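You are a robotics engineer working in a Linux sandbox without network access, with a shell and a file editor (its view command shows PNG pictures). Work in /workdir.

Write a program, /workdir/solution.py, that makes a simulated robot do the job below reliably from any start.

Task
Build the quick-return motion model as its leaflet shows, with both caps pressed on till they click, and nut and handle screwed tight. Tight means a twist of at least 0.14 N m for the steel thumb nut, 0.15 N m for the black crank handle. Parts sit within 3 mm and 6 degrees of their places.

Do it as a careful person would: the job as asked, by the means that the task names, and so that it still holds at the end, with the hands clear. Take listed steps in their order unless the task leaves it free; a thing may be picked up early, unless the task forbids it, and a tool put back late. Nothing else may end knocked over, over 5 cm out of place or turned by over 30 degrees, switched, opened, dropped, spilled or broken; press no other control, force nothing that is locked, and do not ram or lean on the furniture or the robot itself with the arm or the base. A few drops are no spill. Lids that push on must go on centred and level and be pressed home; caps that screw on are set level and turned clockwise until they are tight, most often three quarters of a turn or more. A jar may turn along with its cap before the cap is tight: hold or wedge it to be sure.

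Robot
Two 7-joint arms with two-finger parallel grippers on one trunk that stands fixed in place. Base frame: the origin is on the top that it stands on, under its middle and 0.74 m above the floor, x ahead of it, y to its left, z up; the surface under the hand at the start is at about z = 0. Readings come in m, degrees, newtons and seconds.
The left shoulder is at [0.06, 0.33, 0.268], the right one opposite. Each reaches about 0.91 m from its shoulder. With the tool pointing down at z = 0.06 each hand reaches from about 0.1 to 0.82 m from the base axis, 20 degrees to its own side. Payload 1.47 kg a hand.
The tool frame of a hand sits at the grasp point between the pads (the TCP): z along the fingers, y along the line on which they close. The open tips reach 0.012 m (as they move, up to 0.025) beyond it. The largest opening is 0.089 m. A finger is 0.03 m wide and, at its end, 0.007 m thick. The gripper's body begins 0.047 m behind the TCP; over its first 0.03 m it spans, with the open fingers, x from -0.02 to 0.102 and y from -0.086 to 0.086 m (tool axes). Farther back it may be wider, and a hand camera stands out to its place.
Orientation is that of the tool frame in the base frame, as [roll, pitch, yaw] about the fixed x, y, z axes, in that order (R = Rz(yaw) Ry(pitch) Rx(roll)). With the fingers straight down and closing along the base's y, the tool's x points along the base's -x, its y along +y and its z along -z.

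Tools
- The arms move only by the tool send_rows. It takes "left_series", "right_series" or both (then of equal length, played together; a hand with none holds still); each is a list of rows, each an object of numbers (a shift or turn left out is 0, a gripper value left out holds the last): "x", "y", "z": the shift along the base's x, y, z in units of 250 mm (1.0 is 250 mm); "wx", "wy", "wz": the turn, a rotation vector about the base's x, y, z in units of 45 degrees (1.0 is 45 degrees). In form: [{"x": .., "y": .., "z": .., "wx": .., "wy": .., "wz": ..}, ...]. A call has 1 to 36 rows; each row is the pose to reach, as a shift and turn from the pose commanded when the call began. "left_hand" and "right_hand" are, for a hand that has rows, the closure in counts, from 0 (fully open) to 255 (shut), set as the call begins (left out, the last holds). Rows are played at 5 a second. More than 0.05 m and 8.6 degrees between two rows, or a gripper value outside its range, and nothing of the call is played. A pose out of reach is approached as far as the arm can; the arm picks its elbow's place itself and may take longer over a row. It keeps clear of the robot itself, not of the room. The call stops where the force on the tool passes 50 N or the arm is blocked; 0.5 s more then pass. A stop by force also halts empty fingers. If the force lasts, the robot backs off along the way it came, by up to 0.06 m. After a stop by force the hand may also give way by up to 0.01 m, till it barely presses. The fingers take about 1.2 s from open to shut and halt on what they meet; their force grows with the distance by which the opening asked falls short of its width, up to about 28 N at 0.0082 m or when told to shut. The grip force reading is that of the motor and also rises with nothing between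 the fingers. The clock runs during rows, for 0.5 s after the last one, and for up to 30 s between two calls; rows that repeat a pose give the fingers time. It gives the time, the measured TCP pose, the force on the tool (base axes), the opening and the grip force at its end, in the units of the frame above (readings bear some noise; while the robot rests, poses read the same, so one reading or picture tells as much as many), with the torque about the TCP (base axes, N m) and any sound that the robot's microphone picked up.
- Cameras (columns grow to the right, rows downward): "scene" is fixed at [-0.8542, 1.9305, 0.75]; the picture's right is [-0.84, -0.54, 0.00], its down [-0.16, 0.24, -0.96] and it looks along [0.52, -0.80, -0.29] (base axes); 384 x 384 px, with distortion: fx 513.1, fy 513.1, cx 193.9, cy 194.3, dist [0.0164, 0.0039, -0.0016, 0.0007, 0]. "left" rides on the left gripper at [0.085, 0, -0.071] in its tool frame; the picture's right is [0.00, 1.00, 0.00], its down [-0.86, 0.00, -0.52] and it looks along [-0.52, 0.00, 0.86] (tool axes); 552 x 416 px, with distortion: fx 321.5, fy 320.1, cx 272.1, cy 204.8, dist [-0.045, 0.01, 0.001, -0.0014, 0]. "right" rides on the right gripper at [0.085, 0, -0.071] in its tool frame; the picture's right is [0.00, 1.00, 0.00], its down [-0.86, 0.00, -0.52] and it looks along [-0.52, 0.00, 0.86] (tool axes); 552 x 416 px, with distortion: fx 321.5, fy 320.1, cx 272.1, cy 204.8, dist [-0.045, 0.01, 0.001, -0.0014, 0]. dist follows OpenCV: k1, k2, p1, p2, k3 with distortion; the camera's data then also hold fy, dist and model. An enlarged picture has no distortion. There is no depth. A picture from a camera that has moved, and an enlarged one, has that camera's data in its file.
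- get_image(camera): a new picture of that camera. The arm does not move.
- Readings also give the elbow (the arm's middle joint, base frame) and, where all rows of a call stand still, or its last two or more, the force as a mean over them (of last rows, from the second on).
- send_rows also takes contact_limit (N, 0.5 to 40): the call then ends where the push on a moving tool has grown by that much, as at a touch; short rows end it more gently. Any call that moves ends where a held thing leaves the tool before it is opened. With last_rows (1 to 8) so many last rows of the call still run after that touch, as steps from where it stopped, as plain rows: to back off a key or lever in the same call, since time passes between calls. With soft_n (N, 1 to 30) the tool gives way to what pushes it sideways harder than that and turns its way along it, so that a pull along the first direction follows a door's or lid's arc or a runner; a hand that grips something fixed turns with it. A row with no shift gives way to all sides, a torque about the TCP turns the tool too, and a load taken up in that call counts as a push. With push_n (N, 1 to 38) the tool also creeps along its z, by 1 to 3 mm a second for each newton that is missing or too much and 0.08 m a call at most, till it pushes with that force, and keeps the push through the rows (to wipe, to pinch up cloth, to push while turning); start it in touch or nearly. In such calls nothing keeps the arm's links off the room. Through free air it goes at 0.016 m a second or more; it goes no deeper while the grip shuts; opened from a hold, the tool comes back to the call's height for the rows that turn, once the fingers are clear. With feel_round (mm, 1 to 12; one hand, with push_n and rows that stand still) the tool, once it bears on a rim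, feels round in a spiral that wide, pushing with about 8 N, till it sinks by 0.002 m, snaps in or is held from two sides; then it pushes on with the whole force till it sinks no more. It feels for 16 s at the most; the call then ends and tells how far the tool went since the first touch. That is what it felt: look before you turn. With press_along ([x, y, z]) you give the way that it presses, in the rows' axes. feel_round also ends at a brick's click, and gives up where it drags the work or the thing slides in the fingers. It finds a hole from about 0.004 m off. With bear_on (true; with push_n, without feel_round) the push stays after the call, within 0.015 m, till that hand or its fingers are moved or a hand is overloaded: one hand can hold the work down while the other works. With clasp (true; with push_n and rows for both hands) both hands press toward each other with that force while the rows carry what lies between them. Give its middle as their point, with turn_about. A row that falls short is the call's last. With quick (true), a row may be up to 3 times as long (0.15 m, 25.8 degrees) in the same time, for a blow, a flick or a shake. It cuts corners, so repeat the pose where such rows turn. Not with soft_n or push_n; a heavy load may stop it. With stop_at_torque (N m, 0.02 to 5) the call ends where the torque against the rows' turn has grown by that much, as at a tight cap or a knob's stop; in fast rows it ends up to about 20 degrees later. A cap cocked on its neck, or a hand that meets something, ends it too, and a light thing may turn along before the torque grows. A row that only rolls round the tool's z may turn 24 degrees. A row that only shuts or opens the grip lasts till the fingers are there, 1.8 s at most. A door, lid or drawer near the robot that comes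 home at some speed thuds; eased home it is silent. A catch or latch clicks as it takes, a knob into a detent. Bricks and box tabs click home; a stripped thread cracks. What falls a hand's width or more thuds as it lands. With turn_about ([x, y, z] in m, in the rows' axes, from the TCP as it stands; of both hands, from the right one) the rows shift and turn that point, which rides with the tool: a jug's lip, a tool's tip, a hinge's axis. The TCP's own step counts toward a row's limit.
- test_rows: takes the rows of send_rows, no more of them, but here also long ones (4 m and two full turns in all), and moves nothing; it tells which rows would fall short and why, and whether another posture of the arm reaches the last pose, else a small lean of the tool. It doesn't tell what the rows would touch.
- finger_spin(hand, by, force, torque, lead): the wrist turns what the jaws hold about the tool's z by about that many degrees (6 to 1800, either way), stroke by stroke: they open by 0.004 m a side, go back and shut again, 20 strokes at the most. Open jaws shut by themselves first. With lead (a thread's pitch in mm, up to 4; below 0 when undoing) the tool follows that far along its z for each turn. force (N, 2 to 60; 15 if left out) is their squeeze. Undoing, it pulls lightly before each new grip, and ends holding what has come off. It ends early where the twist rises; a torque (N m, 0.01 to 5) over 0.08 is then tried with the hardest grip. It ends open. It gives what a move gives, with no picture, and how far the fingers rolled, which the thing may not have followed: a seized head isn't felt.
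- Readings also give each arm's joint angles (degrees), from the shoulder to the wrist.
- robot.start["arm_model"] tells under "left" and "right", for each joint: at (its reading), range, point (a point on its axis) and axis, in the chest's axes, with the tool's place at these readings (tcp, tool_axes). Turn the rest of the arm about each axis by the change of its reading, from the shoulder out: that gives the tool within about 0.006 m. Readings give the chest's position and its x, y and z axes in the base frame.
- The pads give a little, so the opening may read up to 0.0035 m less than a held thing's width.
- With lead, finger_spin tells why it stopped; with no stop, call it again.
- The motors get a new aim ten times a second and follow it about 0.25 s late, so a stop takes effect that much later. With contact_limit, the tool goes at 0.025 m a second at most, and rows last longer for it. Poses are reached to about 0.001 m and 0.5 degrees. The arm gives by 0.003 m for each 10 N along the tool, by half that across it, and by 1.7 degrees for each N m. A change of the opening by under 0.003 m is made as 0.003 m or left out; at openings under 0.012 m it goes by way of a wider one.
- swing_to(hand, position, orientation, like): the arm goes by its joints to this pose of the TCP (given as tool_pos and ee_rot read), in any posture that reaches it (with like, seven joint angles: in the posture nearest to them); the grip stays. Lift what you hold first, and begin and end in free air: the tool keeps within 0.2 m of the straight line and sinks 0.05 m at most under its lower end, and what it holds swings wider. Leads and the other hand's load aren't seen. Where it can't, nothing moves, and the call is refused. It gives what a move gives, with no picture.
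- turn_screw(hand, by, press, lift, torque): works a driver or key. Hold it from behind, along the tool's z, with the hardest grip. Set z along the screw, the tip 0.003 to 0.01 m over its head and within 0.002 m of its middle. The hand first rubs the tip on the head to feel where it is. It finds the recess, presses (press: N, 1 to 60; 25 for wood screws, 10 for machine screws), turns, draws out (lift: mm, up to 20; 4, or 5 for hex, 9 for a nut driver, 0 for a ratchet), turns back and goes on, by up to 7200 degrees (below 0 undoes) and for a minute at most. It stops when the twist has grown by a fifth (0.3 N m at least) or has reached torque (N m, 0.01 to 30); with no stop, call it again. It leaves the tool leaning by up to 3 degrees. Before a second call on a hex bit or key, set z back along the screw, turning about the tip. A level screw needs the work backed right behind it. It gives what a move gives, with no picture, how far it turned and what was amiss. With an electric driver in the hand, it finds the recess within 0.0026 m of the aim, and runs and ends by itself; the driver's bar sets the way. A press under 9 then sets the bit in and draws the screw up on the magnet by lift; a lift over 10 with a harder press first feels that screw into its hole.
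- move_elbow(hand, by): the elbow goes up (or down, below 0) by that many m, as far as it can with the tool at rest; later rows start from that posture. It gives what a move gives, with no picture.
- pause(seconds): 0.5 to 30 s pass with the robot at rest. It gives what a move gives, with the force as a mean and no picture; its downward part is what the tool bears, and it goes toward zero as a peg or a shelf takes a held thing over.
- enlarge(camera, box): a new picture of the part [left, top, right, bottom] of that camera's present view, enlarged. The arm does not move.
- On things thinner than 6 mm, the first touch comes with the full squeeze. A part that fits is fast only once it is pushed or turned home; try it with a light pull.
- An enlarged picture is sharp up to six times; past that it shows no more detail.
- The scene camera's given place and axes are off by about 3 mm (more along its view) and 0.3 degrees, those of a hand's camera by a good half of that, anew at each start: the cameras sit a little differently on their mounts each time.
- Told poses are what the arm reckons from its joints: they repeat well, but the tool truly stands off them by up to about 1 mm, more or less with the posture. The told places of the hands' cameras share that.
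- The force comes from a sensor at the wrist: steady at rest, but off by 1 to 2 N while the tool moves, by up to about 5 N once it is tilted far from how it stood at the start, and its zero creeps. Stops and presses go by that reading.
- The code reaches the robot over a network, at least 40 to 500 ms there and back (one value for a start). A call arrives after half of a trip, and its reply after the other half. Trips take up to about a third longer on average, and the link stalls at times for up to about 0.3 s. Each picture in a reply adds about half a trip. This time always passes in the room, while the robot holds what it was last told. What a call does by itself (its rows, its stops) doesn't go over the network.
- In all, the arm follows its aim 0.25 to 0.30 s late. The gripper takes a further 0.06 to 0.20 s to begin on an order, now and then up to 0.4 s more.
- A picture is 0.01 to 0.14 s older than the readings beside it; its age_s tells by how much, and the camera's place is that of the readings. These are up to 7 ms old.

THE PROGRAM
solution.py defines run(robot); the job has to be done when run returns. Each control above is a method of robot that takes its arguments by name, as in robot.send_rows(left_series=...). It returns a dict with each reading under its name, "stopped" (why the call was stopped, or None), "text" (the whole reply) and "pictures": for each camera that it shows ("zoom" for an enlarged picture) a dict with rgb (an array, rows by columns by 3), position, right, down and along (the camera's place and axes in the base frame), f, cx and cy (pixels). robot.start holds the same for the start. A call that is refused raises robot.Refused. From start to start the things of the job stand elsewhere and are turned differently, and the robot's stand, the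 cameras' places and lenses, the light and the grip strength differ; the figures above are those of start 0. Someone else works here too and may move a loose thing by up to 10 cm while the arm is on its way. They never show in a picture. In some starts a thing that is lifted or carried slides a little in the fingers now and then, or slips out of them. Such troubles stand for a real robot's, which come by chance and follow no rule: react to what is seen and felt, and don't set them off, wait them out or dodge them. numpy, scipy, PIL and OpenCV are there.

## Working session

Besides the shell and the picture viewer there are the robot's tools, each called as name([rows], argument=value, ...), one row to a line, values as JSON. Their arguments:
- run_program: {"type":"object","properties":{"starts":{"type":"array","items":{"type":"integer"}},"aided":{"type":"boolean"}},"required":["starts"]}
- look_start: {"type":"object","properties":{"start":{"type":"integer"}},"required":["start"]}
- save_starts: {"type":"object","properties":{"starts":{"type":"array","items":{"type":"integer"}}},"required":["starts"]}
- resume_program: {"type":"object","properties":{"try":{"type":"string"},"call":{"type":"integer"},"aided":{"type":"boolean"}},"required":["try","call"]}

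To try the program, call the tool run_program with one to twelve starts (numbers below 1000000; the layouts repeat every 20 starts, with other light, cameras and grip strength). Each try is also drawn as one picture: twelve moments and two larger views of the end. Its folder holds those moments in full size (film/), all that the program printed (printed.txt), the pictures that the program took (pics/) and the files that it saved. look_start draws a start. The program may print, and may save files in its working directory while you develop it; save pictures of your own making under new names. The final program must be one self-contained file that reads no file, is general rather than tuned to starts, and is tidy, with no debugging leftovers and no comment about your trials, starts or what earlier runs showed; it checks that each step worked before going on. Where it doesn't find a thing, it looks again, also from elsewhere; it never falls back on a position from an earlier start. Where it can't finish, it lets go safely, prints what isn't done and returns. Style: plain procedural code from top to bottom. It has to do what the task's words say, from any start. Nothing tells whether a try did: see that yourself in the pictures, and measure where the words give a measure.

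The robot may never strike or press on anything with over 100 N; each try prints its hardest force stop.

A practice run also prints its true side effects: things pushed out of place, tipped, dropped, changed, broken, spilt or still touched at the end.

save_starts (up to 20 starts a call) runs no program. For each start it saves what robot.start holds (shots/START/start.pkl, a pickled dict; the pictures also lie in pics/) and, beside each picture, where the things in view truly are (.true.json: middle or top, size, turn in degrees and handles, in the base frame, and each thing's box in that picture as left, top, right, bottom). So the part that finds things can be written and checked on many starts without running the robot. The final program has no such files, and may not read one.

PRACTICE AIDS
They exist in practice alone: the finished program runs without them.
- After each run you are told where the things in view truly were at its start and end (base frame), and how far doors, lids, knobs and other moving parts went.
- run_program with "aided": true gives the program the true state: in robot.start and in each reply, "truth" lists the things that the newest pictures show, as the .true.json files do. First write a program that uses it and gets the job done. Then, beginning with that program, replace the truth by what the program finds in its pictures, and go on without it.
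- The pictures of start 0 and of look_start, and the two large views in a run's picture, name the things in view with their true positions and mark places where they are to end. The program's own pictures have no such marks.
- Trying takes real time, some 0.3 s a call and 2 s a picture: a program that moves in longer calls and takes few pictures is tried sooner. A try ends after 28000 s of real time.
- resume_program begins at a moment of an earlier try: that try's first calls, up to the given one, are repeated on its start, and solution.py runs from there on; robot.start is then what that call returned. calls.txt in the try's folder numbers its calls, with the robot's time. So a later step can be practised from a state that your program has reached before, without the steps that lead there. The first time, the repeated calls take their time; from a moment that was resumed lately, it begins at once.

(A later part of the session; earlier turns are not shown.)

```bash
cd /workdir; ls runs/070_start172; cut -c1-170 runs/070_start172/calls.txt; cat runs/070_start172/printed.txt; cat src/55_stock.py | sed -n 1,175p
```

```text
calls.txt
film
film.png
pics
printed.txt
solution.py
1 3.8 s swing_to
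2 5.5 s swing_to
3 5.7 s enlarge
4 6.0 s enlarge
5 6.3 s enlarge
6 6.5 s enlarge
7 6.8 s enlarge
8 7.0 s enlarge
9 11.7 s swing_to
10 11.9 s enlarge
11 12.2 s enlarge
12 12.4 s enlarge
13 12.7 s enlarge
14 13.0 s enlarge
15 13.2 s enlarge
16 15.6 s swing_to
17 15.8 s enlarge
18 16.1 s enlarge
19 16.4 s enlarge
20 16.6 s enlarge
21 16.9 s enlarge
22 17.1 s enlarge
23 20.0 s swing_to
24 22.1 s swing_to
25 22.4 s enlarge
26 22.7 s enlarge
27 23.0 s enlarge
28 23.2 s enlarge
29 23.7 s enlarge
30 23.9 s enlarge
31 30.8 s swing_to
32 31.0 s enlarge
33 31.3 s enlarge
34 31.6 s enlarge
35 31.9 s enlarge
36 32.1 s enlarge
37 32.4 s enlarge
38 34.2 s swing_to
39 34.4 s enlarge
40 34.7 s enlarge
41 35.0 s enlarge
42 35.2 s enlarge
43 35.5 s enlarge
44 35.8 s enlarge
45 38.2 s swing_to
46 40.7 s swing_to
47 40.9 s enlarge
48 41.2 s enlarge
49 41.5 s enlarge
50 41.8 s enlarge
51 42.1 s enlarge
52 42.5 s enlarge
53 53.2 s swing_to
54 54.9 s swing_to
Not fitted: crank wheel, timing pin, slotted arm, slide block, guide rail, guide rail, ram, link, push cap, push cap, crank handle, thumb nut, double arrow, curved arrow
# ---------------------------------------------------------------- knowing where things are

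PARTS = (WHEEL, ARM, RAM, DOUBLE_ARROW, CURVED_ARROW, PIN, BLOCK, RAIL, RAIL, LINK, HANDLE, CAP, CAP, NUT)
SURE = 0.33


def new_cell(robot):
    cell = Record(robot=robot, hands=[new_hand(name, robot.start) for name in ("left", "right")], wall=-450.0,
                  leaflet=pose((515, 0, 0)), leaflet_reach=700.0, middle=0.0, heard="", misses=0, latest=None,
                  spots=[], shoved=[], cramped=False, cut_short=False, dead_ends={kind.name: [] for kind in PARTS},
                  mast=pose(axes=turn(Z, robot.start.get("head pan, tilt", (0, 0))[0])),
                  board=Record(kind=BOARD, pose=None, placed=False),
                  things=[Record(kind=kind, pose=None, placed=False) for kind in PARTS])
    cell.things.append(cell.board)
    take_readings(cell, robot.start)
    centres, radii, _ = arm_balls(cell.hands[1], cell.hands[1].joints)
    cell.wall = min(cell.wall, (centres[:, 1] - radii).min() - 12)
    return cell


def middle_of(thing):
    return place(thing.pose, thing.kind.model.centre)


def holder_of(cell, thing):
    return next((hand for hand in cell.hands if hand.load is thing), None)


def viewpoint(target, yaw, slant, distance, aim=8.0):
    """The tool's pose for seeing the target from the side given by yaw, aim degrees above the picture's middle."""
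    axes = pointing_down(yaw, 31 - aim - slant)
    return pose(target + distance * turn(Z, yaw) @ turn(Y, slant) @ Z - axes @ LENS, axes)


def overview(cell, hand, x, y, yaw=0.0):
    """A list with a picture of the table round a point, or an empty one if the hand can't get there."""
    if not travel(cell, hand, viewpoint(np.array([x, y, 0]), yaw, 0, 420, 0)):
        return []
    view = photograph(cell, hand, place(pose((x, y, 0), turn(Z, yaw)), [(-230, -200, 0), (210, 200, 0)]), 0, 2.2)
    if hand.calibration < 0.62:
        calibrate(hand, view)
    blank_out_robot(cell, hand, view)
    return [view]


def overviews(cell, spots):
    """Pictures round the spots (x, y, yaw), by the nearer hand and at the given yaw where that can be done."""
    views = []
    for x, y, yaw in spots:
        hands = sorted(cell.hands, key=lambda hand: -y * hand.outward)
        for change, hand in itertools.product((0, -45, 45, -90, 90), hands):
            picture = overview(cell, hand, x, y, yaw + change)
            views += picture
            if picture:
                break
    return views


def on_table(cell, points):
    """Which points lie where a loose part can be: not under the leaflet, the walls or the robot's feet."""
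    local = place(inverse(cell.leaflet), points)
    feet = np.min([np.linalg.norm((points - hand.points[0])[:, :2], axis=1) for hand in cell.hands], axis=0)
    return (((local[:, 0] < -7) | (np.abs(local[:, 1]) > cell.leaflet_reach)) & (points[:, 0] > -100) & (feet > 62)
            & (points[:, 0] < 725) & (points[:, 1] > cell.wall) & (points[:, 1] < cell.middle + 750))


def move_board(cell, frame):
    """Takes a new pose for the motion board; what has been put on it goes along."""
    for thing in cell.things:
        if thing.placed:
            thing.pose = frame @ inverse(cell.board.pose) @ thing.pose
    cell.board.pose = frame


def find_board(cell, views):
    found = candidates([], BOARD, views, lambda points: (points[:, 0] > 120) & (points[:, 0] < 560), 3)
    if found and found[0].fit.score > 0.25:
        move_board(cell, found[0].pose)
    return bool(found) and found[0].fit.score > 0.25


def take_stock(cell):
    """Looks over the table and finds the boards, the leaflet and, roughly, the parts."""
    views = []
    for x, yaw, offsets in ((380, 0, (-330, 330, -110, 110)), (320, 25, (-220, 220, 0))):
        views += overviews(cell, [(x, y, yaw) for y in offsets])
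        if find_board(cell, views):
            break
    else:
        return False
    cell.middle = cell.board.pose[1, 3]
    cell.wall = cell.middle - 630
    views += overviews(cell, [(380, y, 0) for y in cell.middle + np.array([-400, 400]) if abs(y) > 430]
                       + [(290, cell.middle + y, 0) for y in (-430, 430, -190, 190)])
    explain(views, cell.board)
    for side in (-1, 1):
        found = candidates([], TRAY, views, lambda points: (points[:, 0] > 200) & (points[:, 0] < 500)
                           & ((points[:, 1] - cell.middle) * side > 170), 4)
        if found and found[0].fit.score > 0.25:
            tray = found[0]
            tray.pose = pose(tray.pose[:3, 3] * (1, 1, 0), turn(Z, heading(tray.pose[:3, 0])))
            for thing in [tray] + fittings_of(tray, views):
                cell.things.append(thing)
                explain(views, thing)
    cell.leaflet, cell.leaflet_reach = find_leaflet(views, cell.middle), LEAFLET_WIDTH / 2 + 12

    def region(points):
        return (on_table(cell, points) & (points[:, 0] > 120) & (points[:, 0] < 590)
                & (np.abs(points[:, 1] - cell.middle) < 600) & ~over_model(standing(cell), points))

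    for least in (0.45, 0.38):
        for kind, parts in itertools.groupby([thing for thing in cell.things if thing.pose is None],
                                             lambda thing: thing.kind):
            for thing, lead in zip(parts, leads(cell, kind, views, region)):
                if min(lead.fit.score, support(kind.model, lead.pose, views).score) > least:
                    thing.pose = lead.pose
                    explain(views, thing)
    for thing in cell.things:
        if thing.pose is None and not follow_leads(cell, thing, views, region):
            locate(cell, thing)
    return True


def leads(cell, kind, views, region):
    """The likeliest poses of such a thing, each at another place; the model and places tried in vain count for less."""
    def promise(lead):
        doubts = sum(np.linalg.norm((middle_of(lead) - spot)[:2]) < 20 for spot in cell.dead_ends[kind.name])
        return lead.fit.score * 0.7 ** (doubts + over_model(standing(cell), middle_of(lead)[None])[0])

    found = []
    for lead in sorted(candidates(standing(cell), kind, views, region, 8), key=promise, reverse=True):
        if lead.fit.score > 0.12 and all(np.linalg.norm(middle_of(lead) - middle_of(other)) > 12 for other in found):
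            found.append(lead)
    return found


def in_sight(thing, views):
    points = place(thing.pose, thing.kind.cloud[::20])
    return [view for view in views if sample(view.free, project(view, points)[0]).mean() > 0.1]


def account_for_others(cell, sought, views):
    """Fits the other known things to the views, and takes those that are borne out off the search."""
    for thing in standing(cell):
        near = in_sight(thing, views) if thing is not sought else []
        if near and not thing.kind.fixed and not thing.placed:
            frame = refine(thing.kind.model, thing.pose, near, (3, 1.5, 0.7),
                           prior=belief(thing.pose, (3, 3, 2), (3, 3, 5)))
            if support(thing.kind.model, frame, near).score < SURE:
                continue
            thing.pose = frame
        if near and (not thing.placed or thing.kind.model.colour == sought.kind.model.colour):
            explain(near, thing)
        elif near:
            explain_edges(near, thing, screens(cell, thing))


def share_in_view(hand, tool, points):
    """The share of the points that the camera sees past the fingers and the held part."""
    points = place(inverse(tool), points)
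    pixels = project(whole_view(hand, np.eye(4)), points)[0]
    rays = (points + np.linspace(0, 0.7, 20)[:, None, None] * (hand.mount[:3, 3] - points)).reshape(-1, 3)
    gaps = box_gaps(hand_boxes(round(hand.width))[:8], rays)
    if hand.load is not None:
        gaps = np.minimum(gaps, box_gaps(hand.load.kind.model.bounds[None], place(inverse(hand.in_hand), rays)))
    return ((gaps.reshape(20, -1).min(0) > 2) & (pixels > 8).all(1) & (pixels < PICTURE - 8).all(1)).mean()


def two_views(cell, options, points, margin, detail):
    """Pictures of the points from two sides, taken from the best of the options: rows of (merit, hand, tool pose)."""
    centre, views = points.mean(0), []
    around = surroundings(standing(cell), centre)
    while options and len(views) < 2:
        _, hand, stop = options.pop(int(np.argmax([option[0] for option in options])))
        if is_free(around, hand, shifted(stop, -6 * Z), 4) and travel(cell, hand, stop):
```

View /workdir/runs/070_start172/film.png

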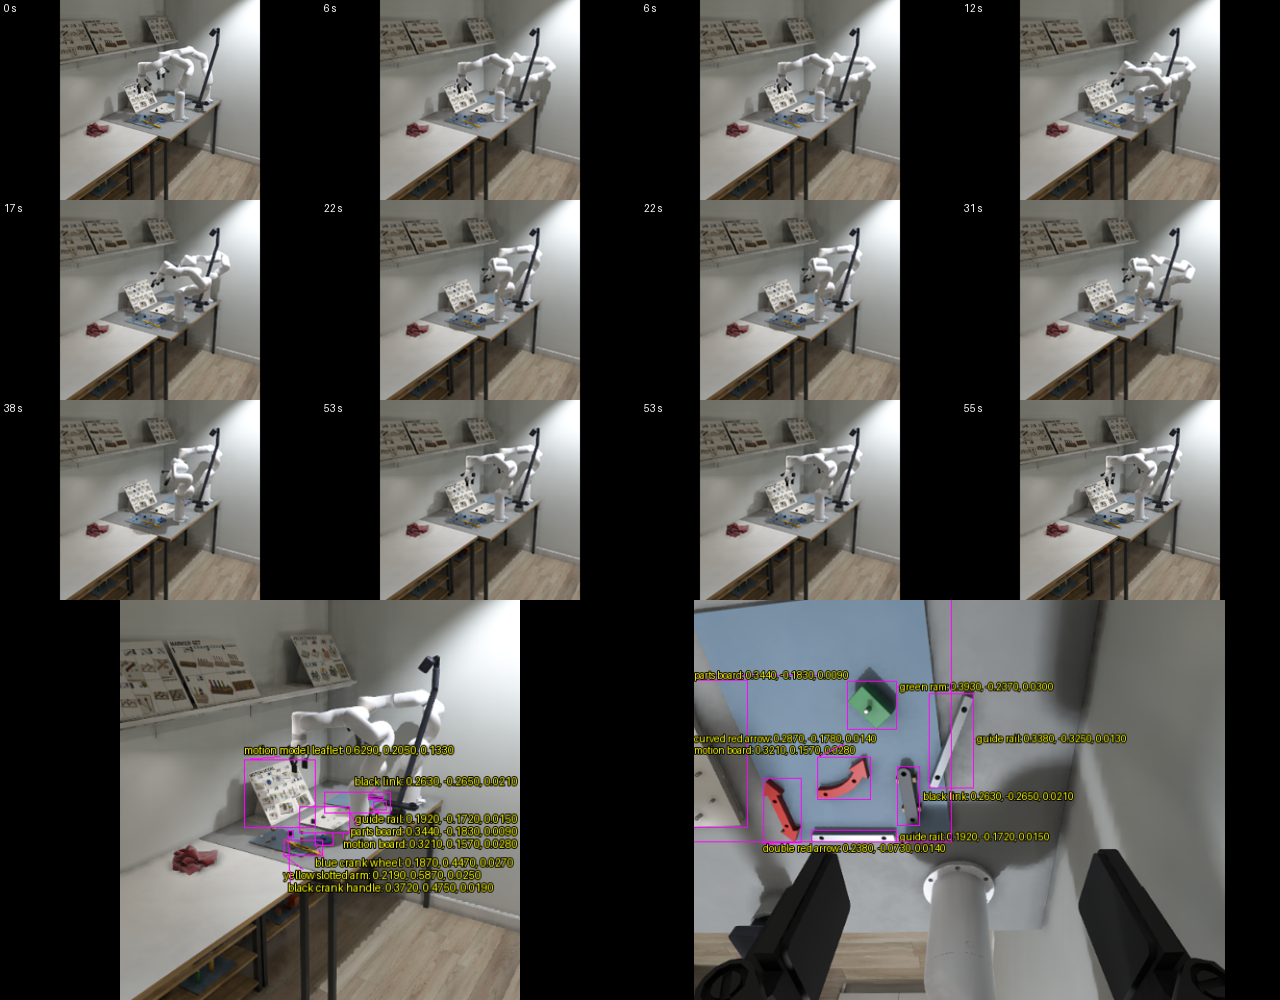

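```bash
cd /workdir && ls runs/070_start172/pics | head -20; ls runs/070_start172/pics | wc -l; cat runs/070_start172/pics/$(ls runs/070_start172/pics | grep json | sed -n 6p); ls dev; cat src/50_look.py
```

```text
000_left.json
000_left.png
000_right.json
000_right.png
000_scene.json
000_scene.png
004_zoom.json
004_zoom.png
005_zoom.json
005_zoom.png
006_zoom.json
006_zoom.png
007_zoom.json
007_zoom.png
008_zoom.json
008_zoom.png
009_zoom.json
009_zoom.png
012_zoom.json
012_zoom.png
90
{"position": [0.38, -0.3299, 0.4198], "right": [0.0022, -1.0, -0.0009], "down": [-1.0, -0.0022, 0.002], "along": [-0.002, 0.0009, -1.0], "f": 888.7, "cx": 534.2, "cy": -184.9, "age_s": 0.025}all3.sh
base.py
build.sh
c1.py
c10.py
c2.py
c3.py
c4.py
c5.py
c6.py
c7.py
c8.py
c9.py
cal.py
conf.py
conf_insp.py
d1.py
d2.py
d3.py
d4.py
d5.py
drop.py
drop2.py
ed.py
extra_defs.py
grid.py
h1.py
h2.py
i1.py
i2.py
i3.py
i4.py
insp.sh
lg.sh
lib.py
m.py
mock.py
mocklib.py
mon.sh
n1.py
n2.py
n3.py
n4.py
n5.py
n6.py
odd.sh
p1.py
p2.py
p3.py
p4.py
p5.py
p6.py
par.py
q1.py
q10.py
q11.py
q12.py
q13.py
q14.py
q15.py
q16.py
q17.py
q18.py
q19.py
q2.py
q20.py
q21.py
q22.py
q23.py
q24.py
q25.py
q26.py
q27.py
q28.py
q29.py
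q3.py
q30.py
q4.py
q40.py
q41.py
q42.py
q43.py
q44.py
q45.py
q46.py
q47.py
q5.py
q50.py
q51.py
q52.py
q53.py
q6.py
q7.py
q8.py
q9.py
s1.py
s2.py
s3.py
s4.py
show.py
sv.py
t_acc.py
t_common.py
t_hand.py
t_log.py
t_mast.py
t_survey.py
t_swing.py
t_swing2.py
v1.py
v2.py
v3.py
wrap.py
x_press.py
x_press2.py
x_ref.py
# ---------------------------------------------------------------- taking pictures

PICTURE = np.array([552.0, 416.0])
FINGER_FRAME = pose(axes=np.c_[X, -Z, Y])


def camera_of(hand, tool):
    """The pose of the hand's camera when the tool has the given pose."""
    return tool @ hand.mount


@functools.cache
def finger_model(width):
    """The ends of the fingers, with their outline only, in the frame FINGER_FRAME of the tool."""
    bodies, tip = [], finger_tip(width)
    for side in (1, -1):
        for breadth, short, radius, inner, outer in ((29.4, 1.45, 2.8, 0, 1.93), (32, 0.3, 4, 1.93, 6.83)):
            low, high = sorted(side * (width / 2 + depth) for depth in (inner, outer))
            bodies.append(solid(rectangle(breadth, 40, radius), [(0, low), (0, high)], "black", (0, 20 + short - tip)))
    model = shape(bodies, 1.0)
    model.length[model.edge[:, 1] > 24 - tip] = 0
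    model.crease[:] = False
    return model


def blank_out(view, points, grow):
    """Marks the outline of a convex thing as not showing the scene."""
    pixels, depth = project(view, points)
    if (depth > 20).sum() > 2:
        hull = cv2.convexHull(np.clip(pixels[depth > 20], -2e4, 2e4).astype(np.int32))
        cv2.fillConvexPoly(view.free, hull, 0)
        cv2.polylines(view.free, [hull], True, 0, int(2 * grow * view.focal / np.median(depth[depth > 20])) + 1)


def blank_out_robot(cell, hand, view):
    """Marks what the arms, the hands and the mast hide."""
    ring = np.c_[arc((0, 0), 1, 0, 330, 12), np.zeros(12)]
    for box in hand_boxes(round(hand.width))[:8]:
        blank_out(view, place(hand.tool, box_corners(box)), 1.0)
    if hand.load is not None:
        for body in hand.load.kind.model.bodies:
            rings = [np.c_[body.at + body.corners + grow * body.mitre, np.full(len(body.corners), z)]
                     for grow, z in body.profile]
            blank_out(view, place(hand.tool @ hand.in_hand, np.vstack(rings)), 1.5)
    for arm in cell.hands:
        foot = arm.points[0] * (1, 1, 0)
        blank_out(view, np.vstack([foot + 64 * ring] + [foot + 55 * ring + z * Z for z in range(10, 280, 30)]), 1)
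    other = other_hand(cell, hand)
    for box in hand_boxes(round(other.width)):
        blank_out(view, place(other.tool, box_corners(box)), 4)
    blank_out(view, box_corners(np.array([(-110, -52, 0), (70, 52, 130)], float)), 1)


def enlargement(cell, hand, low, high):
    picture = cell.robot.enlarge(camera=hand.name, box=[*map(float, low), *map(float, high)])["pictures"]["zoom"]
    return make_view(picture["rgb"], camera_of(hand, hand.tool), picture["f"], (picture["cx"], picture["cy"]))


def whole_view(hand, tool):
    return make_view(np.zeros((416, 552), np.uint8), camera_of(hand, tool), hand.focal, hand.centre)


def joined(tiles):
    """Enlargements of one camera's view as one picture, with their exposures matched."""
    first, extent = tiles[0], np.round(tiles[0].centre - tiles[-1].centre).astype(int) + tiles[0].rgb.shape[1::-1]
    total, weight = np.zeros((*extent[::-1], 3), np.float32), np.zeros(extent[::-1], np.float32)
    for tile in tiles:
        ratio = first.focal / tile.focal
        shift = np.c_[ratio * np.eye(2), first.centre - ratio * tile.centre]
        fade = cv2.distanceTransform(np.pad(np.ones(tile.rgb.shape[:2], np.uint8), 1), cv2.DIST_L1, 3)[1:-1, 1:-1]
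        rgb = cv2.warpAffine(tile.rgb.astype(np.float32), shift, extent.tolist(), flags=cv2.INTER_CUBIC,
                             borderMode=cv2.BORDER_REPLICATE)
        fade = cv2.warpAffine(np.minimum(fade, 20), shift, extent.tolist())
        both = (fade > 2) & (weight > 2)
        if both.any():
            rgb *= np.median(total[both][:, 1] / weight[both] / (rgb[both][:, 1] + 0.5))
        total += rgb * fade[..., None]
        weight += fade
    rgb = total / np.maximum(weight, 1e-3)[..., None]
    return make_view(rgb * 128 / np.median(rgb[..., 1]), first.camera, first.focal, first.centre, np.uint8(weight > 0))


def photograph(cell, hand, points, margin, detail):
    """A picture of the points and a margin round them, with at least so many pixels to the millimetre."""
    pixels, depth = project(whole_view(hand, hand.tool), points)
    rim = margin * hand.focal / depth[:, None]
    low, high = np.clip((pixels - rim).min(0), 0, PICTURE - 20), np.clip((pixels + rim).max(0), 20, PICTURE)
    share = np.clip(min(((high - low) / PICTURE).max(), hand.focal / depth.mean() / detail), 1 / 6, 1)
    size, lap = PICTURE * share, 24 * share
    counts = np.maximum(np.ceil((high - low - lap) / (size - lap) - 0.12), 1).astype(int)
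    span = np.minimum(counts * (size - lap) + lap, PICTURE)
    low = np.clip((low + high - span) / 2, 0, PICTURE - span)
    spots = [np.linspace(first, first + extent, count) for first, extent, count in zip(low, span - size, counts)]
    view = joined([enlargement(cell, hand, corner, corner + size)
                   for corner in np.array(list(itertools.product(*spots)))])
    view.rgb, view.distance = np.float16(view.rgb / hand.tint), depth.mean()
    view.free = cv2.erode(view.free, np.ones((7, 7)), borderValue=0)
    return view


def look(cell, hand, points, margin, detail):
    """A picture of points on the table."""
    view = photograph(cell, hand, points, margin, detail)
    blank_out_robot(cell, hand, view)
    return view


def fit_fingers(view, shift):
    """The merit and the pose of the open fingers in a view in the tool's frame, sought from the given shift."""
    fingers, frame = finger_model(OPEN), shifted(FINGER_FRAME, shift)
    frame = refine(fingers, frame, [view], (4, 2, 1), prior=belief(FINGER_FRAME, (5, 5, 5), (0.1, 0.1, 0.1)))
    frame = refine(fingers, frame, [view], (0.5, 0.3, 0.2), prior=belief(FINGER_FRAME, (3, 3, 3), (0.5, 0.5, 0.5)))
    m = match_edges(fingers, frame, view, edges_in_view(fingers, frame, view)[0], 0.3)
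    return np.average(m.clear * np.exp(-0.5 * (m.miss / 0.1) ** 2), weights=m.length), frame


def calibrate(hand, view):
    """Learns from a picture of the table and the open fingers how the camera sits and what tint it has."""
    own = make_view(view.rgb, MOUNT, view.focal, view.centre, view.free)
    merit, seen = max((fit_fingers(own, shift) for shift in [0 * X, *(3 * np.eye(3)), *(-3 * np.eye(3))]),
                      key=lambda fit: fit[0])
    if merit > hand.calibration:
        hand.calibration, hand.mount = merit, FINGER_FRAME @ inverse(seen) @ MOUNT
    colours = view.rgb[:len(view.rgb) * 3 // 5:8, ::8].reshape(-1, 3).astype(float) + 5
    warmth = colours[:, 0] / colours[:, 2]
    grey = colours[(warmth > np.percentile(warmth, 55)) & (warmth < np.percentile(warmth, 90))]
    cast = np.median(grey / grey[:, 1:2], axis=0) / (1.02, 1.0, 0.97)
    view.rgb, view.camera, hand.tint = np.float16(view.rgb / cast), camera_of(hand, hand.tool), hand.tint * cast
```

```bash
cd /workdir && sed -n 1,330p src/35_search.py
```

```text
# ---------------------------------------------------------------- finding things in pictures

HUES = {"red": (1.0, -0.08, 16), "orange": (0.55, -0.6, 16), "yellow": (0.13, -0.75, 15), "brass": (0.2, -0.9, 15),
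        "green": (-0.5, -0.42, 25), "blue": (-0.38, 0.42, 25), "sky": (-0.14, 0.14, 35), "wood": (0.2, -0.27, 22)}
DIRECTIONS = 8


def ramp(values, low, high):
    return np.clip((values - low) / (high - low), 0, 1)


def coarse(view):
    """The view at about a pixel a millimetre, with maps of its colours and of its edges by direction."""
    if view.coarse is None:
        ratio = min(1.0, (1.1 if view.distance > 300 else 1.8) * view.distance / view.focal)
        rgb = cv2.resize(view.rgb.astype(np.float32), None, fx=ratio, fy=ratio, interpolation=cv2.INTER_AREA)
        free = cv2.resize(view.free * 255, rgb.shape[1::-1], interpolation=cv2.INTER_AREA) == 255
        small = make_view(rgb, view.camera, view.focal * ratio, (view.centre + 0.5) * ratio - 0.5,
                          free.astype(np.uint8))
        small.scale = small.focal / view.distance
        logs = np.log(np.maximum(rgb, 0) + 5)
        small.chroma = logs[..., [0, 2]] - logs[..., 1:2]
        ground = cv2.resize(np.uint8(np.clip(rgb[..., 1], 0, 255)), None, fx=0.25, fy=0.25,
                            interpolation=cv2.INTER_AREA)
        ground = cv2.resize(cv2.medianBlur(ground, int(7 * small.scale) * 2 + 1), rgb.shape[1::-1])
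        small.lightness = (rgb[..., 1] + 5) / (ground + np.float32(5))
        gx, gy, bright = slopes(rgb, 0)
        xx, xy, yy = (gx * gx).sum(2), (gx * gy).sum(2), (gy * gy).sum(2)
        strength, angle = np.sqrt(xx + yy), np.arctan2(2 * xy, xx - yy) / 2
        sharp = np.maximum(strength - 0.6 * cv2.blur(strength, (9, 9)) - 0.3, 0)
        sharp = free * sharp / (sharp + 1 + 0.015 * bright)
        layers = [np.uint8(255 * sharp * ramp(np.abs(np.cos(angle - np.pi * i / DIRECTIONS)), 0.8, 0.95))
                  for i in range(DIRECTIONS)]
        small.edges = np.array([cv2.GaussianBlur(cv2.dilate(layer, np.ones((3, 3))), (0, 0), 0.8) for layer in layers])
        small.open, small.rgb = small.free.copy(), None
        view.coarse = small
    return view.coarse


def likeness(small, colour):
    """How much each pixel of a coarse view looks like the colour, from 0 to 255."""
    if colour not in small.likeness:
        depth = np.hypot(small.chroma[..., 0], small.chroma[..., 1])
        if colour in HUES:
            red, blue, spread = HUES[colour]
            usual = float(np.hypot(red, blue))
            cosine = (small.chroma[..., 0] * red + small.chroma[..., 1] * blue) / (depth * usual + 1e-6)
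            like = ramp(cosine, *np.cos(np.radians([1.6 * spread, 0.7 * spread])).tolist())
            like *= ramp(depth / usual, *((0.55, 0.75) if colour == "blue" else (0.3, 0.6)))
            like *= ramp(depth / usual, 2.2, 1.7) if colour in ("sky", "wood") else 1
        else:
            like = ramp(depth, 0.2, 0.09)
            like *= ramp(small.lightness, 0.85, 1.25) if colour == "white" else 1
            if colour == "black":
                like = (0.5 + 0.5 * like) * ramp(depth, 0.3, 0.2) * ramp(small.lightness, 1.05, 0.7)
        small.likeness[colour] = np.uint8(255 * like * small.open)
    return small.likeness[colour]


def draw_evenly(weights, count):
    """For each row of weights, the numbers of count entries, spread evenly by weight."""
    totals = np.cumsum(weights + 1e-9, axis=1, dtype=float)
    rows = np.arange(len(weights))[:, None]
    marks = np.searchsorted((totals / totals[:, -1:] + rows).ravel(), rows + (np.arange(count) + 0.5) / count)
    return marks - rows * weights.shape[1]


def match_outlines(model, rotations, small, centre, shifts):
    """How well the model fits, for each rotation (rows) and each shift in pixels from the centre (columns)."""
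    sight = unit(small.camera[:3, 3] - centre) @ rotations
    a, b = sight @ model.face_a.T > 0, sight @ model.face_b.T > 0
    across = np.sqrt(np.maximum(1 - (sight @ model.tangent.T) ** 2, 0))
    rim = draw_evenly(((a != b) + 0.3 * (a & b & model.crease)) * across * model.length, 48)
    skin = np.flatnonzero(model.coloured)[::1 + model.coloured.sum() // 400]
    skin = skin[draw_evenly(np.maximum(sight @ model.normal[skin].T, 0), 20)]
    outward = model.face_a[rim] + model.face_b[rim]
    outward = unit(outward - sight[:, None] * (outward * sight[:, None]).sum(2, keepdims=True))
    edge, ahead, inner, outer = [project(small, centre + (points - model.centre) @ rotations.transpose(0, 2, 1))[0]
                                 for points in (model.edge[rim], model.edge[rim] + model.tangent[rim], model.skin[skin],
                                                (model.edge[rim] + 3.5 * outward)[:, ::3])]
    run = ahead - edge
    layer = np.round(np.arctan2(run[..., 0], -run[..., 1]) / np.pi * DIRECTIONS).astype(int) % DIRECTIONS
    low = np.floor(np.minimum(edge.min((0, 1)), outer.min((0, 1))) + shifts.min(0)).astype(int) - 9
    size = np.ceil(np.maximum(edge.max((0, 1)), outer.max((0, 1))) + shifts.max(0)).astype(int) + 9 - low
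    maps = np.array([cv2.warpAffine(image, np.c_[np.eye(2), -low], size.tolist(), flags=cv2.INTER_NEAREST)
                     for image in (*small.edges, likeness(small, model.colour))]).ravel()
    steps = np.round(shifts).astype(int) @ (1, size[0])
    merit = np.zeros((len(rotations), len(shifts)), np.float32)
    for pixels, layers, weight in ((edge, layer, 1.0), (inner, DIRECTIONS, 0.5), (outer, DIRECTIONS, -0.2)):
        for cells in (np.round(pixels - low).astype(int) @ (1, size[0]) + layers * size.prod()).T:
            merit += maps[cells[:, None] + steps] * np.float32(weight / 255 / pixels.shape[1])
    return merit


def onto_level(view, pixels, level):
    """The points at the given height that show at the pixels."""
    rays = np.c_[(pixels - view.centre) / view.focal, np.ones(len(pixels))] @ view.camera[:3, :3].T
    return view.camera[:3, 3] + rays * ((level - view.camera[2, 3]) / np.minimum(rays[:, 2], -1e-3))[:, None]


def likely_spots(kind, small, level, region):
    """Pixels where the middle of such a thing may be, in groups that are seen from nearly the same side."""
    model = kind.model
    window = (int(small.scale * np.clip(model.radius, 7, 30)) | 1,) * 2
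    likely = cv2.blur(likeness(small, model.colour), window) > (25 if model.colour in HUES else 50)
    if kind.slab is None:
        likely &= cv2.dilate(small.edges.max(0), np.ones(window)) > 75
    stride = int(small.scale * (2.2 if kind.slab is None else 4.5))
    pixels = np.argwhere(likely[::stride, ::stride])[:, ::-1] * stride
    points = onto_level(small, pixels, level)
    wanted = region(points)
    pixels, points = pixels[wanted], points[wanted]
    cells = np.floor(pixels / (small.focal * (0.25 if kind.slab is None else 0.6))) @ (1, 100)
    return [(pixels[cells == cell], points[cells == cell]) for cell in np.unique(cells)]


def resting_turns(kind, rest):
    spins = kind.spins if abs(rest[2, 2]) > 0.5 else 1
    count = 1 if spins == 0 else int(np.clip(1.4 * kind.model.radius, 24, 240) / spins)
    return np.array([turn(Z, 360 / max(spins, 1) * i / count) @ rest for i in range(count)])


def rough_poses(kind, view, floor, region):
    """The best matches of the thing as it may rest on the floor: rows of (merit, pose, view)."""
    small, model, found = coarse(view), kind.model, []
    for rest in kind.rests:
        rotations, level = resting_turns(kind, rest), floor - ((kind.cloud - model.centre) @ rest[2]).min()
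        for pixels, points in likely_spots(kind, small, level, region):
            centre = points.mean(0)
            merit = match_outlines(model, rotations, small, centre, pixels - project(small, centre)[0])
            best = merit.max(0)
            for _ in range(3):
                spot = best.argmax()
                rotation = rotations[merit[:, spot].argmax()]
                found.append((best[spot], pose(points[spot] - rotation @ model.centre, rotation), view))
                best[np.linalg.norm(points - points[spot], axis=1) < 12] = -1
    return found


def best_tilt(kind, frame, view):
    """The best match among poses that are tilted, turned and shifted a little from the given one."""
    small, model = coarse(view), kind.model
    half = np.diff(model.bounds, axis=0)[0] / 2
    limits = np.minimum(np.array([18, 20, 6]) / np.array([max(half[1:]), max(half[::2]), max(half[:2])]), 0.8)
    draws = np.random.default_rng(0).uniform(-1, 1, (700, 3))
    draws = np.vstack([np.zeros(3), draws[np.linalg.norm(draws[:, :2], axis=1) < 1] * (1, 1, kind.spins > 0)])
    rotations = frame[:3, :3] @ Rotation.from_rotvec(draws * limits).as_matrix()
    shifts = np.array(list(itertools.product(range(-4, 5), repeat=2))) * round(small.scale)
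    centre = place(frame, model.centre)
    merit = match_outlines(model, rotations, small, centre, shifts)
    merit -= 0.06 * np.linalg.norm(draws[:, :2], axis=1, keepdims=True)
    row, column = np.unravel_index(merit.argmax(), merit.shape)
    centre = onto_level(small, project(small, centre)[0] + shifts[[column]], centre[2])[0]
    return merit.max(), pose(centre - rotations[row] @ model.centre, rotations[row])


def cover_of(small, points, grow):
    """The pixels of a coarse view on which the points fall, with the gaps between them closed."""
    cover = np.zeros(small.free.shape, np.uint8)
    pixels = np.round(project(small, points)[0]).astype(int)
    pixels = pixels[((pixels >= 0) & (pixels < cover.shape[::-1])).all(1)]
    cover[pixels[:, 1], pixels[:, 0]] = 1
    return cv2.dilate(cover, np.ones((int(2 * grow * small.scale) | 1,) * 2)) > 0


def explain(views, thing):
    """Takes a thing that has been found out of the maps in which the others are sought."""
    model, slab = thing.kind.model, thing.kind.slab
    points = np.vstack([model.edge, model.skin])
    points = points if slab is None else points[points[:, 2] > slab[1, 2] + 0.1]
    for small in map(coarse, views):
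        cover = cover_of(small, place(thing.pose, points), 1.2)
        small.edges[:, cover] //= 3
        if slab is not None:
            small.edges[:, cover_of(small, place(thing.pose, model.edge), 2.5)] //= 2
        small.open[cover] = 0
        small.likeness.clear()


def explain_edges(views, thing, others):
    """Takes only the edges of a thing out of the maps, since what is sought may lie on top of it."""
    model = thing.kind.model
    for view in views:
        small, index = coarse(view), edges_in_view(model, thing.pose, view, others, 4000)[0]
        small.edges[:, cover_of(small, place(thing.pose, model.edge[index]), 1.2)] //= 3


def distinct(m):
    """The lengths of matched edge points, shared among those that lie on one edge of the picture."""
    pixels = m.pixels / m.scale
    crowd = np.array([m.length[near].sum() for near in cKDTree(pixels).query_ball_point(pixels, 0.9)])
    return m.length / np.maximum(crowd / 1.8, 1)


def support(model, frame, views, others=()):
    """How well the pictures bear the pose out, from 0 to 1: by edges all round and by colour."""
    total, weights, colours, seen, evidence = 0.0, 1e-3, [[]], 0.0, 0.0
    for view in views:
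        index, outline = edges_in_view(model, frame, view, others)
        if len(index) < 6:
            continue
        small, m = coarse(view), match_edges(model, frame, view, index, 0.6)
        rim = project(small, m.points)[0]
        met = m.clear * np.exp(-0.5 * (m.miss / (0.25 + 0.6 / m.scale)) ** 2) * (0.4 + 0.6 * sample(small.open, rim))
        lengths = m.length * np.where(outline, 1.0, 0.4)
        outward = (model.face_a[index] + model.face_b[index]) @ frame[:3, :3].T
        out = m.direction * np.sign((m.direction * outward).sum(1, keepdims=True)) @ view.camera[:3, :3]
        sector = (np.arctan2(out[:, 1], out[:, 0]) / np.pi * 4 + 4).astype(int) % 8
        shares = lengths / (np.bincount(sector, lengths)[sector] + 3) ** 0.65
        total, weights = total + met @ shares, weights + shares.sum()
        evidence += distinct(m) @ (met - 0.3)
        facing = ((place(inverse(frame), view.camera[:3, 3]) - model.skin) * model.normal).sum(1) > 0
        skin = np.flatnonzero(facing & model.coloured)
        skin = skin[::1 + len(skin) // 200]
        skin = skin[visible(model, frame, view, model.skin[skin], others)]
        if len(skin):
            colours.append(sample(likeness(small, model.colour),
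                                  project(small, place(frame, model.skin[skin]))[0]) / 255)
            seen = max(seen, sample(view.free, project(view, place(frame, model.edge[::7]))[0]).mean())
    colours = np.concatenate(colours)
    fit = Record(edges=total / weights, colour=colours.mean() if len(colours) else 0.0, evidence=evidence)
    fit.score = fit.edges * (0.4 + 0.6 * ramp(fit.colour, 0, 0.6)) * ramp(seen, 0, 0.6)
    return fit


def same_pose(kind, a, b, distance, angle):
    if np.linalg.norm(place(a, kind.model.centre) - place(b, kind.model.centre)) > distance:
        return False
    return min(turn_size((a @ alike)[:3, :3] @ b[:3, :3].T) for alike in kind.alike) < angle


def floor_under(things, points):
    """The height of the table or of the board under each point."""
    heights = np.zeros(len(points))
    for thing in things:
        if thing.kind.slab is not None:
            over = (np.abs(place(inverse(thing.pose), points)[:, :2]) < thing.kind.slab[1, :2] - 1).all(1)
            heights[over] = thing.kind.slab[1, 2]
    return heights


def over_model(things, points):
    return floor_under(things, points) == BOARD_TOP


def height_over_floor(things, kind, frame):
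    points = place(frame, kind.cloud)
    return (points[:, 2] - floor_under(things, points)).min()


def dropped(things, kind, frame, view):
    """The pose moved along the line of sight till the thing touches the table or a board."""
    sight = place(frame, kind.model.centre) - view.camera[:3, 3]
    for _ in range(2):
        frame = shifted(frame, -sight / sight[2] * height_over_floor(things, kind, frame))
    return frame


def scored(things, kind, frame, views, lean):
    """The thing at a pose near the given one that is fitted to all the views, with its score.

    On the model it may be hidden in part by what has been fitted, but it can't lie inside that.
    """
    perched = over_model(things, place(frame, [kind.model.centre]))[0]
    others = [(thing.kind.model, thing.pose) for thing in things if thing.placed and perched]
    frame = refine(kind.model, frame, views, (3, 1.5, 0.8, 0.5), others,
                   belief(frame, (9, 9, 0.5 if kind.fixed else 2.5), (lean, lean, 20)))
    fit, height = support(kind.model, frame, views, others), height_over_floor(things, kind, frame)
    fit.score *= (0.93 if lean > 1 else 1) * (0.85 if frame[2, 2] < 0 and not kind.flips else 1)
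    if not perched:
        fit.score *= ramp(height, -12, -2.5) * (0.7 + 0.3 * ramp(height, 20, 11))
    for model, where in others:
        fit.score *= ramp(inside(model.bodies, place(inverse(where) @ frame, kind.cloud[::5]), -1.5).mean(), 0.2, 0.02)
    return Record(kind=kind, pose=frame, fit=fit, placed=False)


def best_of(found):
    return max(found, key=lambda thing: thing.fit.score)


def fitted(things, kind, frame, view, views, lean):
    """A rough pose from one view, fitted to all the views and scored; lean is how much it may tilt."""
    perched = over_model(things, place(frame, [kind.model.centre]))[0]
    frame = frame if perched else dropped(things, kind, frame, view)
    frame = refine(kind.model, frame, [view], (3, 1.5), prior=belief(frame, (9, 9, 0.3), (lean, lean, 20)))
    frame = frame if perched else dropped(things, kind, frame, view)
    sight = view.camera[:3, 3] - place(frame, kind.model.centre)
    return best_of(scored(things, kind, shifted(frame, lift * sight / sight[2]), views, lean)
                   for lift in ((0,) if kind.fixed else (0, -6, 6) if perched else (0, 9)))


def candidates(things, kind, views, region, count):
    """Poses of such a thing that the pictures suggest, fitted and scored, best first."""
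    rough, kept = [], []
    for view, floor in itertools.product(views, (0,) if kind.fixed else (TRAY_TOP, BOARD_TOP, 30, 45)):
        rough += rough_poses(kind, view, floor,
                             lambda points: region(points) & (over_model(things, points) == (floor > TRAY_TOP)))
    rough.sort(key=lambda row: -row[0])
    for row in rough:
        if row[0] > 0.6 * rough[0][0] and len(kept) < count and \
                not any(same_pose(kind, row[1], other[1], max(10, kind.model.radius / 3), 40) for other in kept):
            kept.append(row)
    found = []
    for _, frame, view in kept:
        near = [other for other in views if sample(other.free, project(other, place(frame, kind.cloud[::50]))[0]).any()]
        found.append(fitted(things, kind, frame, view, near, 0.3))
        if not kind.fixed:
            better, frame = best_tilt(kind, frame, view)
            if better > 0.8 * rough[0][0]:
                found.append(fitted(things, kind, frame, view, near, 20))
    return sorted(found, key=lambda thing: -thing.fit.score)


def fits_apart(kind, frame, views):
    """How well each view alone bears the pose out, allowing for small errors in the cameras' places."""
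    prior = belief(frame, (1.5, 1.5, 0.5), (1, 1, 2))
    return [support(kind.model, refine(kind.model, frame, [view], (1.5, 0.7, 0.4), prior=prior), [view])
            for view in views]


def best_twin(kind, frame, views):
    """Of the pose and those that have nearly the same outline, the one that the views bear out best."""
    def merit(guess):
        return sum(fit.edges * fit.evidence for fit in fits_apart(kind, guess, views))

    twins = [refine(kind.model, frame @ twin, views, (3, 1.5, 0.8, 0.5),
                    prior=belief(frame @ twin, (4, 4, 1), (2, 2, 3)))
             for twin in kind.twins]
    return max([frame] + twins, key=merit) if twins else frame
```

```bash
cd /workdir && cat dev/p1.py | head -30; grep -n "^MOUNT\|^LENS" -A1 src/*.py; grep -n "def new_hand" -A16 src/40_arm.py; ls shots | tr '\n' ' '; ls runs/070_start172/pics | grep png | tr '\n' ' '; ls runs | sed 's/.*start//' | awk '{print $1%20": "$1}' | grep '^12:' | sort | uniq -c
```

```text
exec(open('/workdir/dev/lib.py').read())
KINDS={k.name:k for k in list(NAMES.values())+[REST,HOLDER]}
def cell_of(s):
    cell=new_cell(Record(start=start_of(0))); d=pickle.load(open((glob.glob(f'/workdir/runs/01[789]_start{s}/final.pkl')+['/workdir/runs/022_start15/c0064.pkl'])[0],'rb'))
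    vars(cell).update(d['cell']); cell.leaflet_reach=LEAFLET_WIDTH/2+12; cell.things=[Record(kind=KINDS[n],pose=p,placed=q) for n,p,q in d['things']]; cell.board=[t for t in cell.things if t.kind is BOARD][0]
    for t in cell.things:
        if t.kind.fixed: t.pose=pose(t.pose[:3,3]*(1,1,t.kind in (REST,HOLDER)), turn(Z,heading(t.pose[:3,0])))
    return cell
if __name__=='__main__':
  for s in map(int,sys.argv[1:]):
    cell=cell_of(s); out=[]
    for k,n in STEPS:
        th=[t for t in cell.things if t.kind is k and not t.placed][0]; seat=seat_of(cell,k,n); t=time.time(); p=plan_pick(cell,th,seat)
        if p is None: out.append('%s NONE(%.0f) %.0fs'%(k.name[-5:],tilt_of(th.pose),time.time()-t))
        else:
            w=seating(p.hand,k,inverse(p.frame),p.width,seat,surroundings([o for o in cell.things if o is not th],seat.pose[:3,3]),reach_checker(cell))
            out.append('%s %s%.1f+%d p%.0f %s %.0fs'%(k.name[-5:],p.hand.name[0],p.cost,p.opening-p.width,lean_of(p.frame),'LAY(%.0f)'%tilt_of(th.pose) if w is None else 's%d'%w.short,time.time()-t))
        th.pose=seat.pose; th.placed=True
    print(s,' | '.join(out))
src/40_arm.py:4:LENS = np.array([85.0, 0.0, -70.5])
src/40_arm.py-5-SIGHT = unit([-0.517, 0.0, 0.856])
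src/40_arm.py:6:MOUNT = pose(LENS, np.c_[Y, np.cross(SIGHT, Y), SIGHT])
src/40_arm.py-7-MAST = np.array([[(-110, -50, -9), (50, 50, 52)], [(-110, -38, 52), (38, 38, 91)], [(-110, -22, 91), (69, 22, 105)],
51:def new_hand(name, start):
52-    chain, chest = start["arm_model"][name], np.array(start["chest position"]) * 1000
53-    return Record(name=name, zero=np.array(chain["at"]), limits=np.array(chain["range"]), axes=unit(chain["axis"]),
54-                  points=np.array(chain["point"]) * 1000 + chest, outward=1 if name == "left" else -1,
55-                  home=pose(np.array(chain["tcp"]) * 1000 + chest,
56-                            Rotation.from_matrix(np.transpose(chain["tool_axes"])).as_matrix()),
57-                  focal=start["pictures"][name]["f"],
58-                  centre=(start["pictures"][name]["cx"], start["pictures"][name]["cy"]), load=None, tint=np.ones(3),
59-                  mount=MOUNT, calibration=0.0, bearing=False, shunned=[], fumbles=0)
60-
61-
62-def other_hand(cell, hand):
63-    return cell.hands[hand is cell.hands[0]]
64-
65-
66-def release(hand):
67-    """Counts the held part as left where it is."""
0 1 10 11 12 13 14 15 16 17 18 19 2 3 4 5 6 7 8 9 000_left.png 000_right.png 000_scene.png 004_zoom.png 005_zoom.png 006_zoom.png 007_zoom.png 008_zoom.png 009_zoom.png 012_zoom.png 013_zoom.png 014_zoom.png 015_zoom.png 016_zoom.png 017_zoom.png 019_zoom.png 020_zoom.png 021_zoom.png 022_zoom.png 023_zoom.png 025_zoom.png 029_zoom.png 030_zoom.png 031_zoom.png 032_zoom.png 033_zoom.png 034_zoom.png 037_zoom.png 038_zoom.png 039_zoom.png 040_zoom.png 041_zoom.png 042_zoom.png 044_zoom.png 045_zoom.png 046_zoom.png 047_zoom.png 048_zoom.png 049_zoom.png 053_zoom.png 054_zoom.png 055_zoom.png 056_zoom.png 057_zoom.png 058_zoom.png       1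 12: 112
      1 12: 12
      1 12: 132
      1 12: 172
      3 12: 32
      1 12: 52
```

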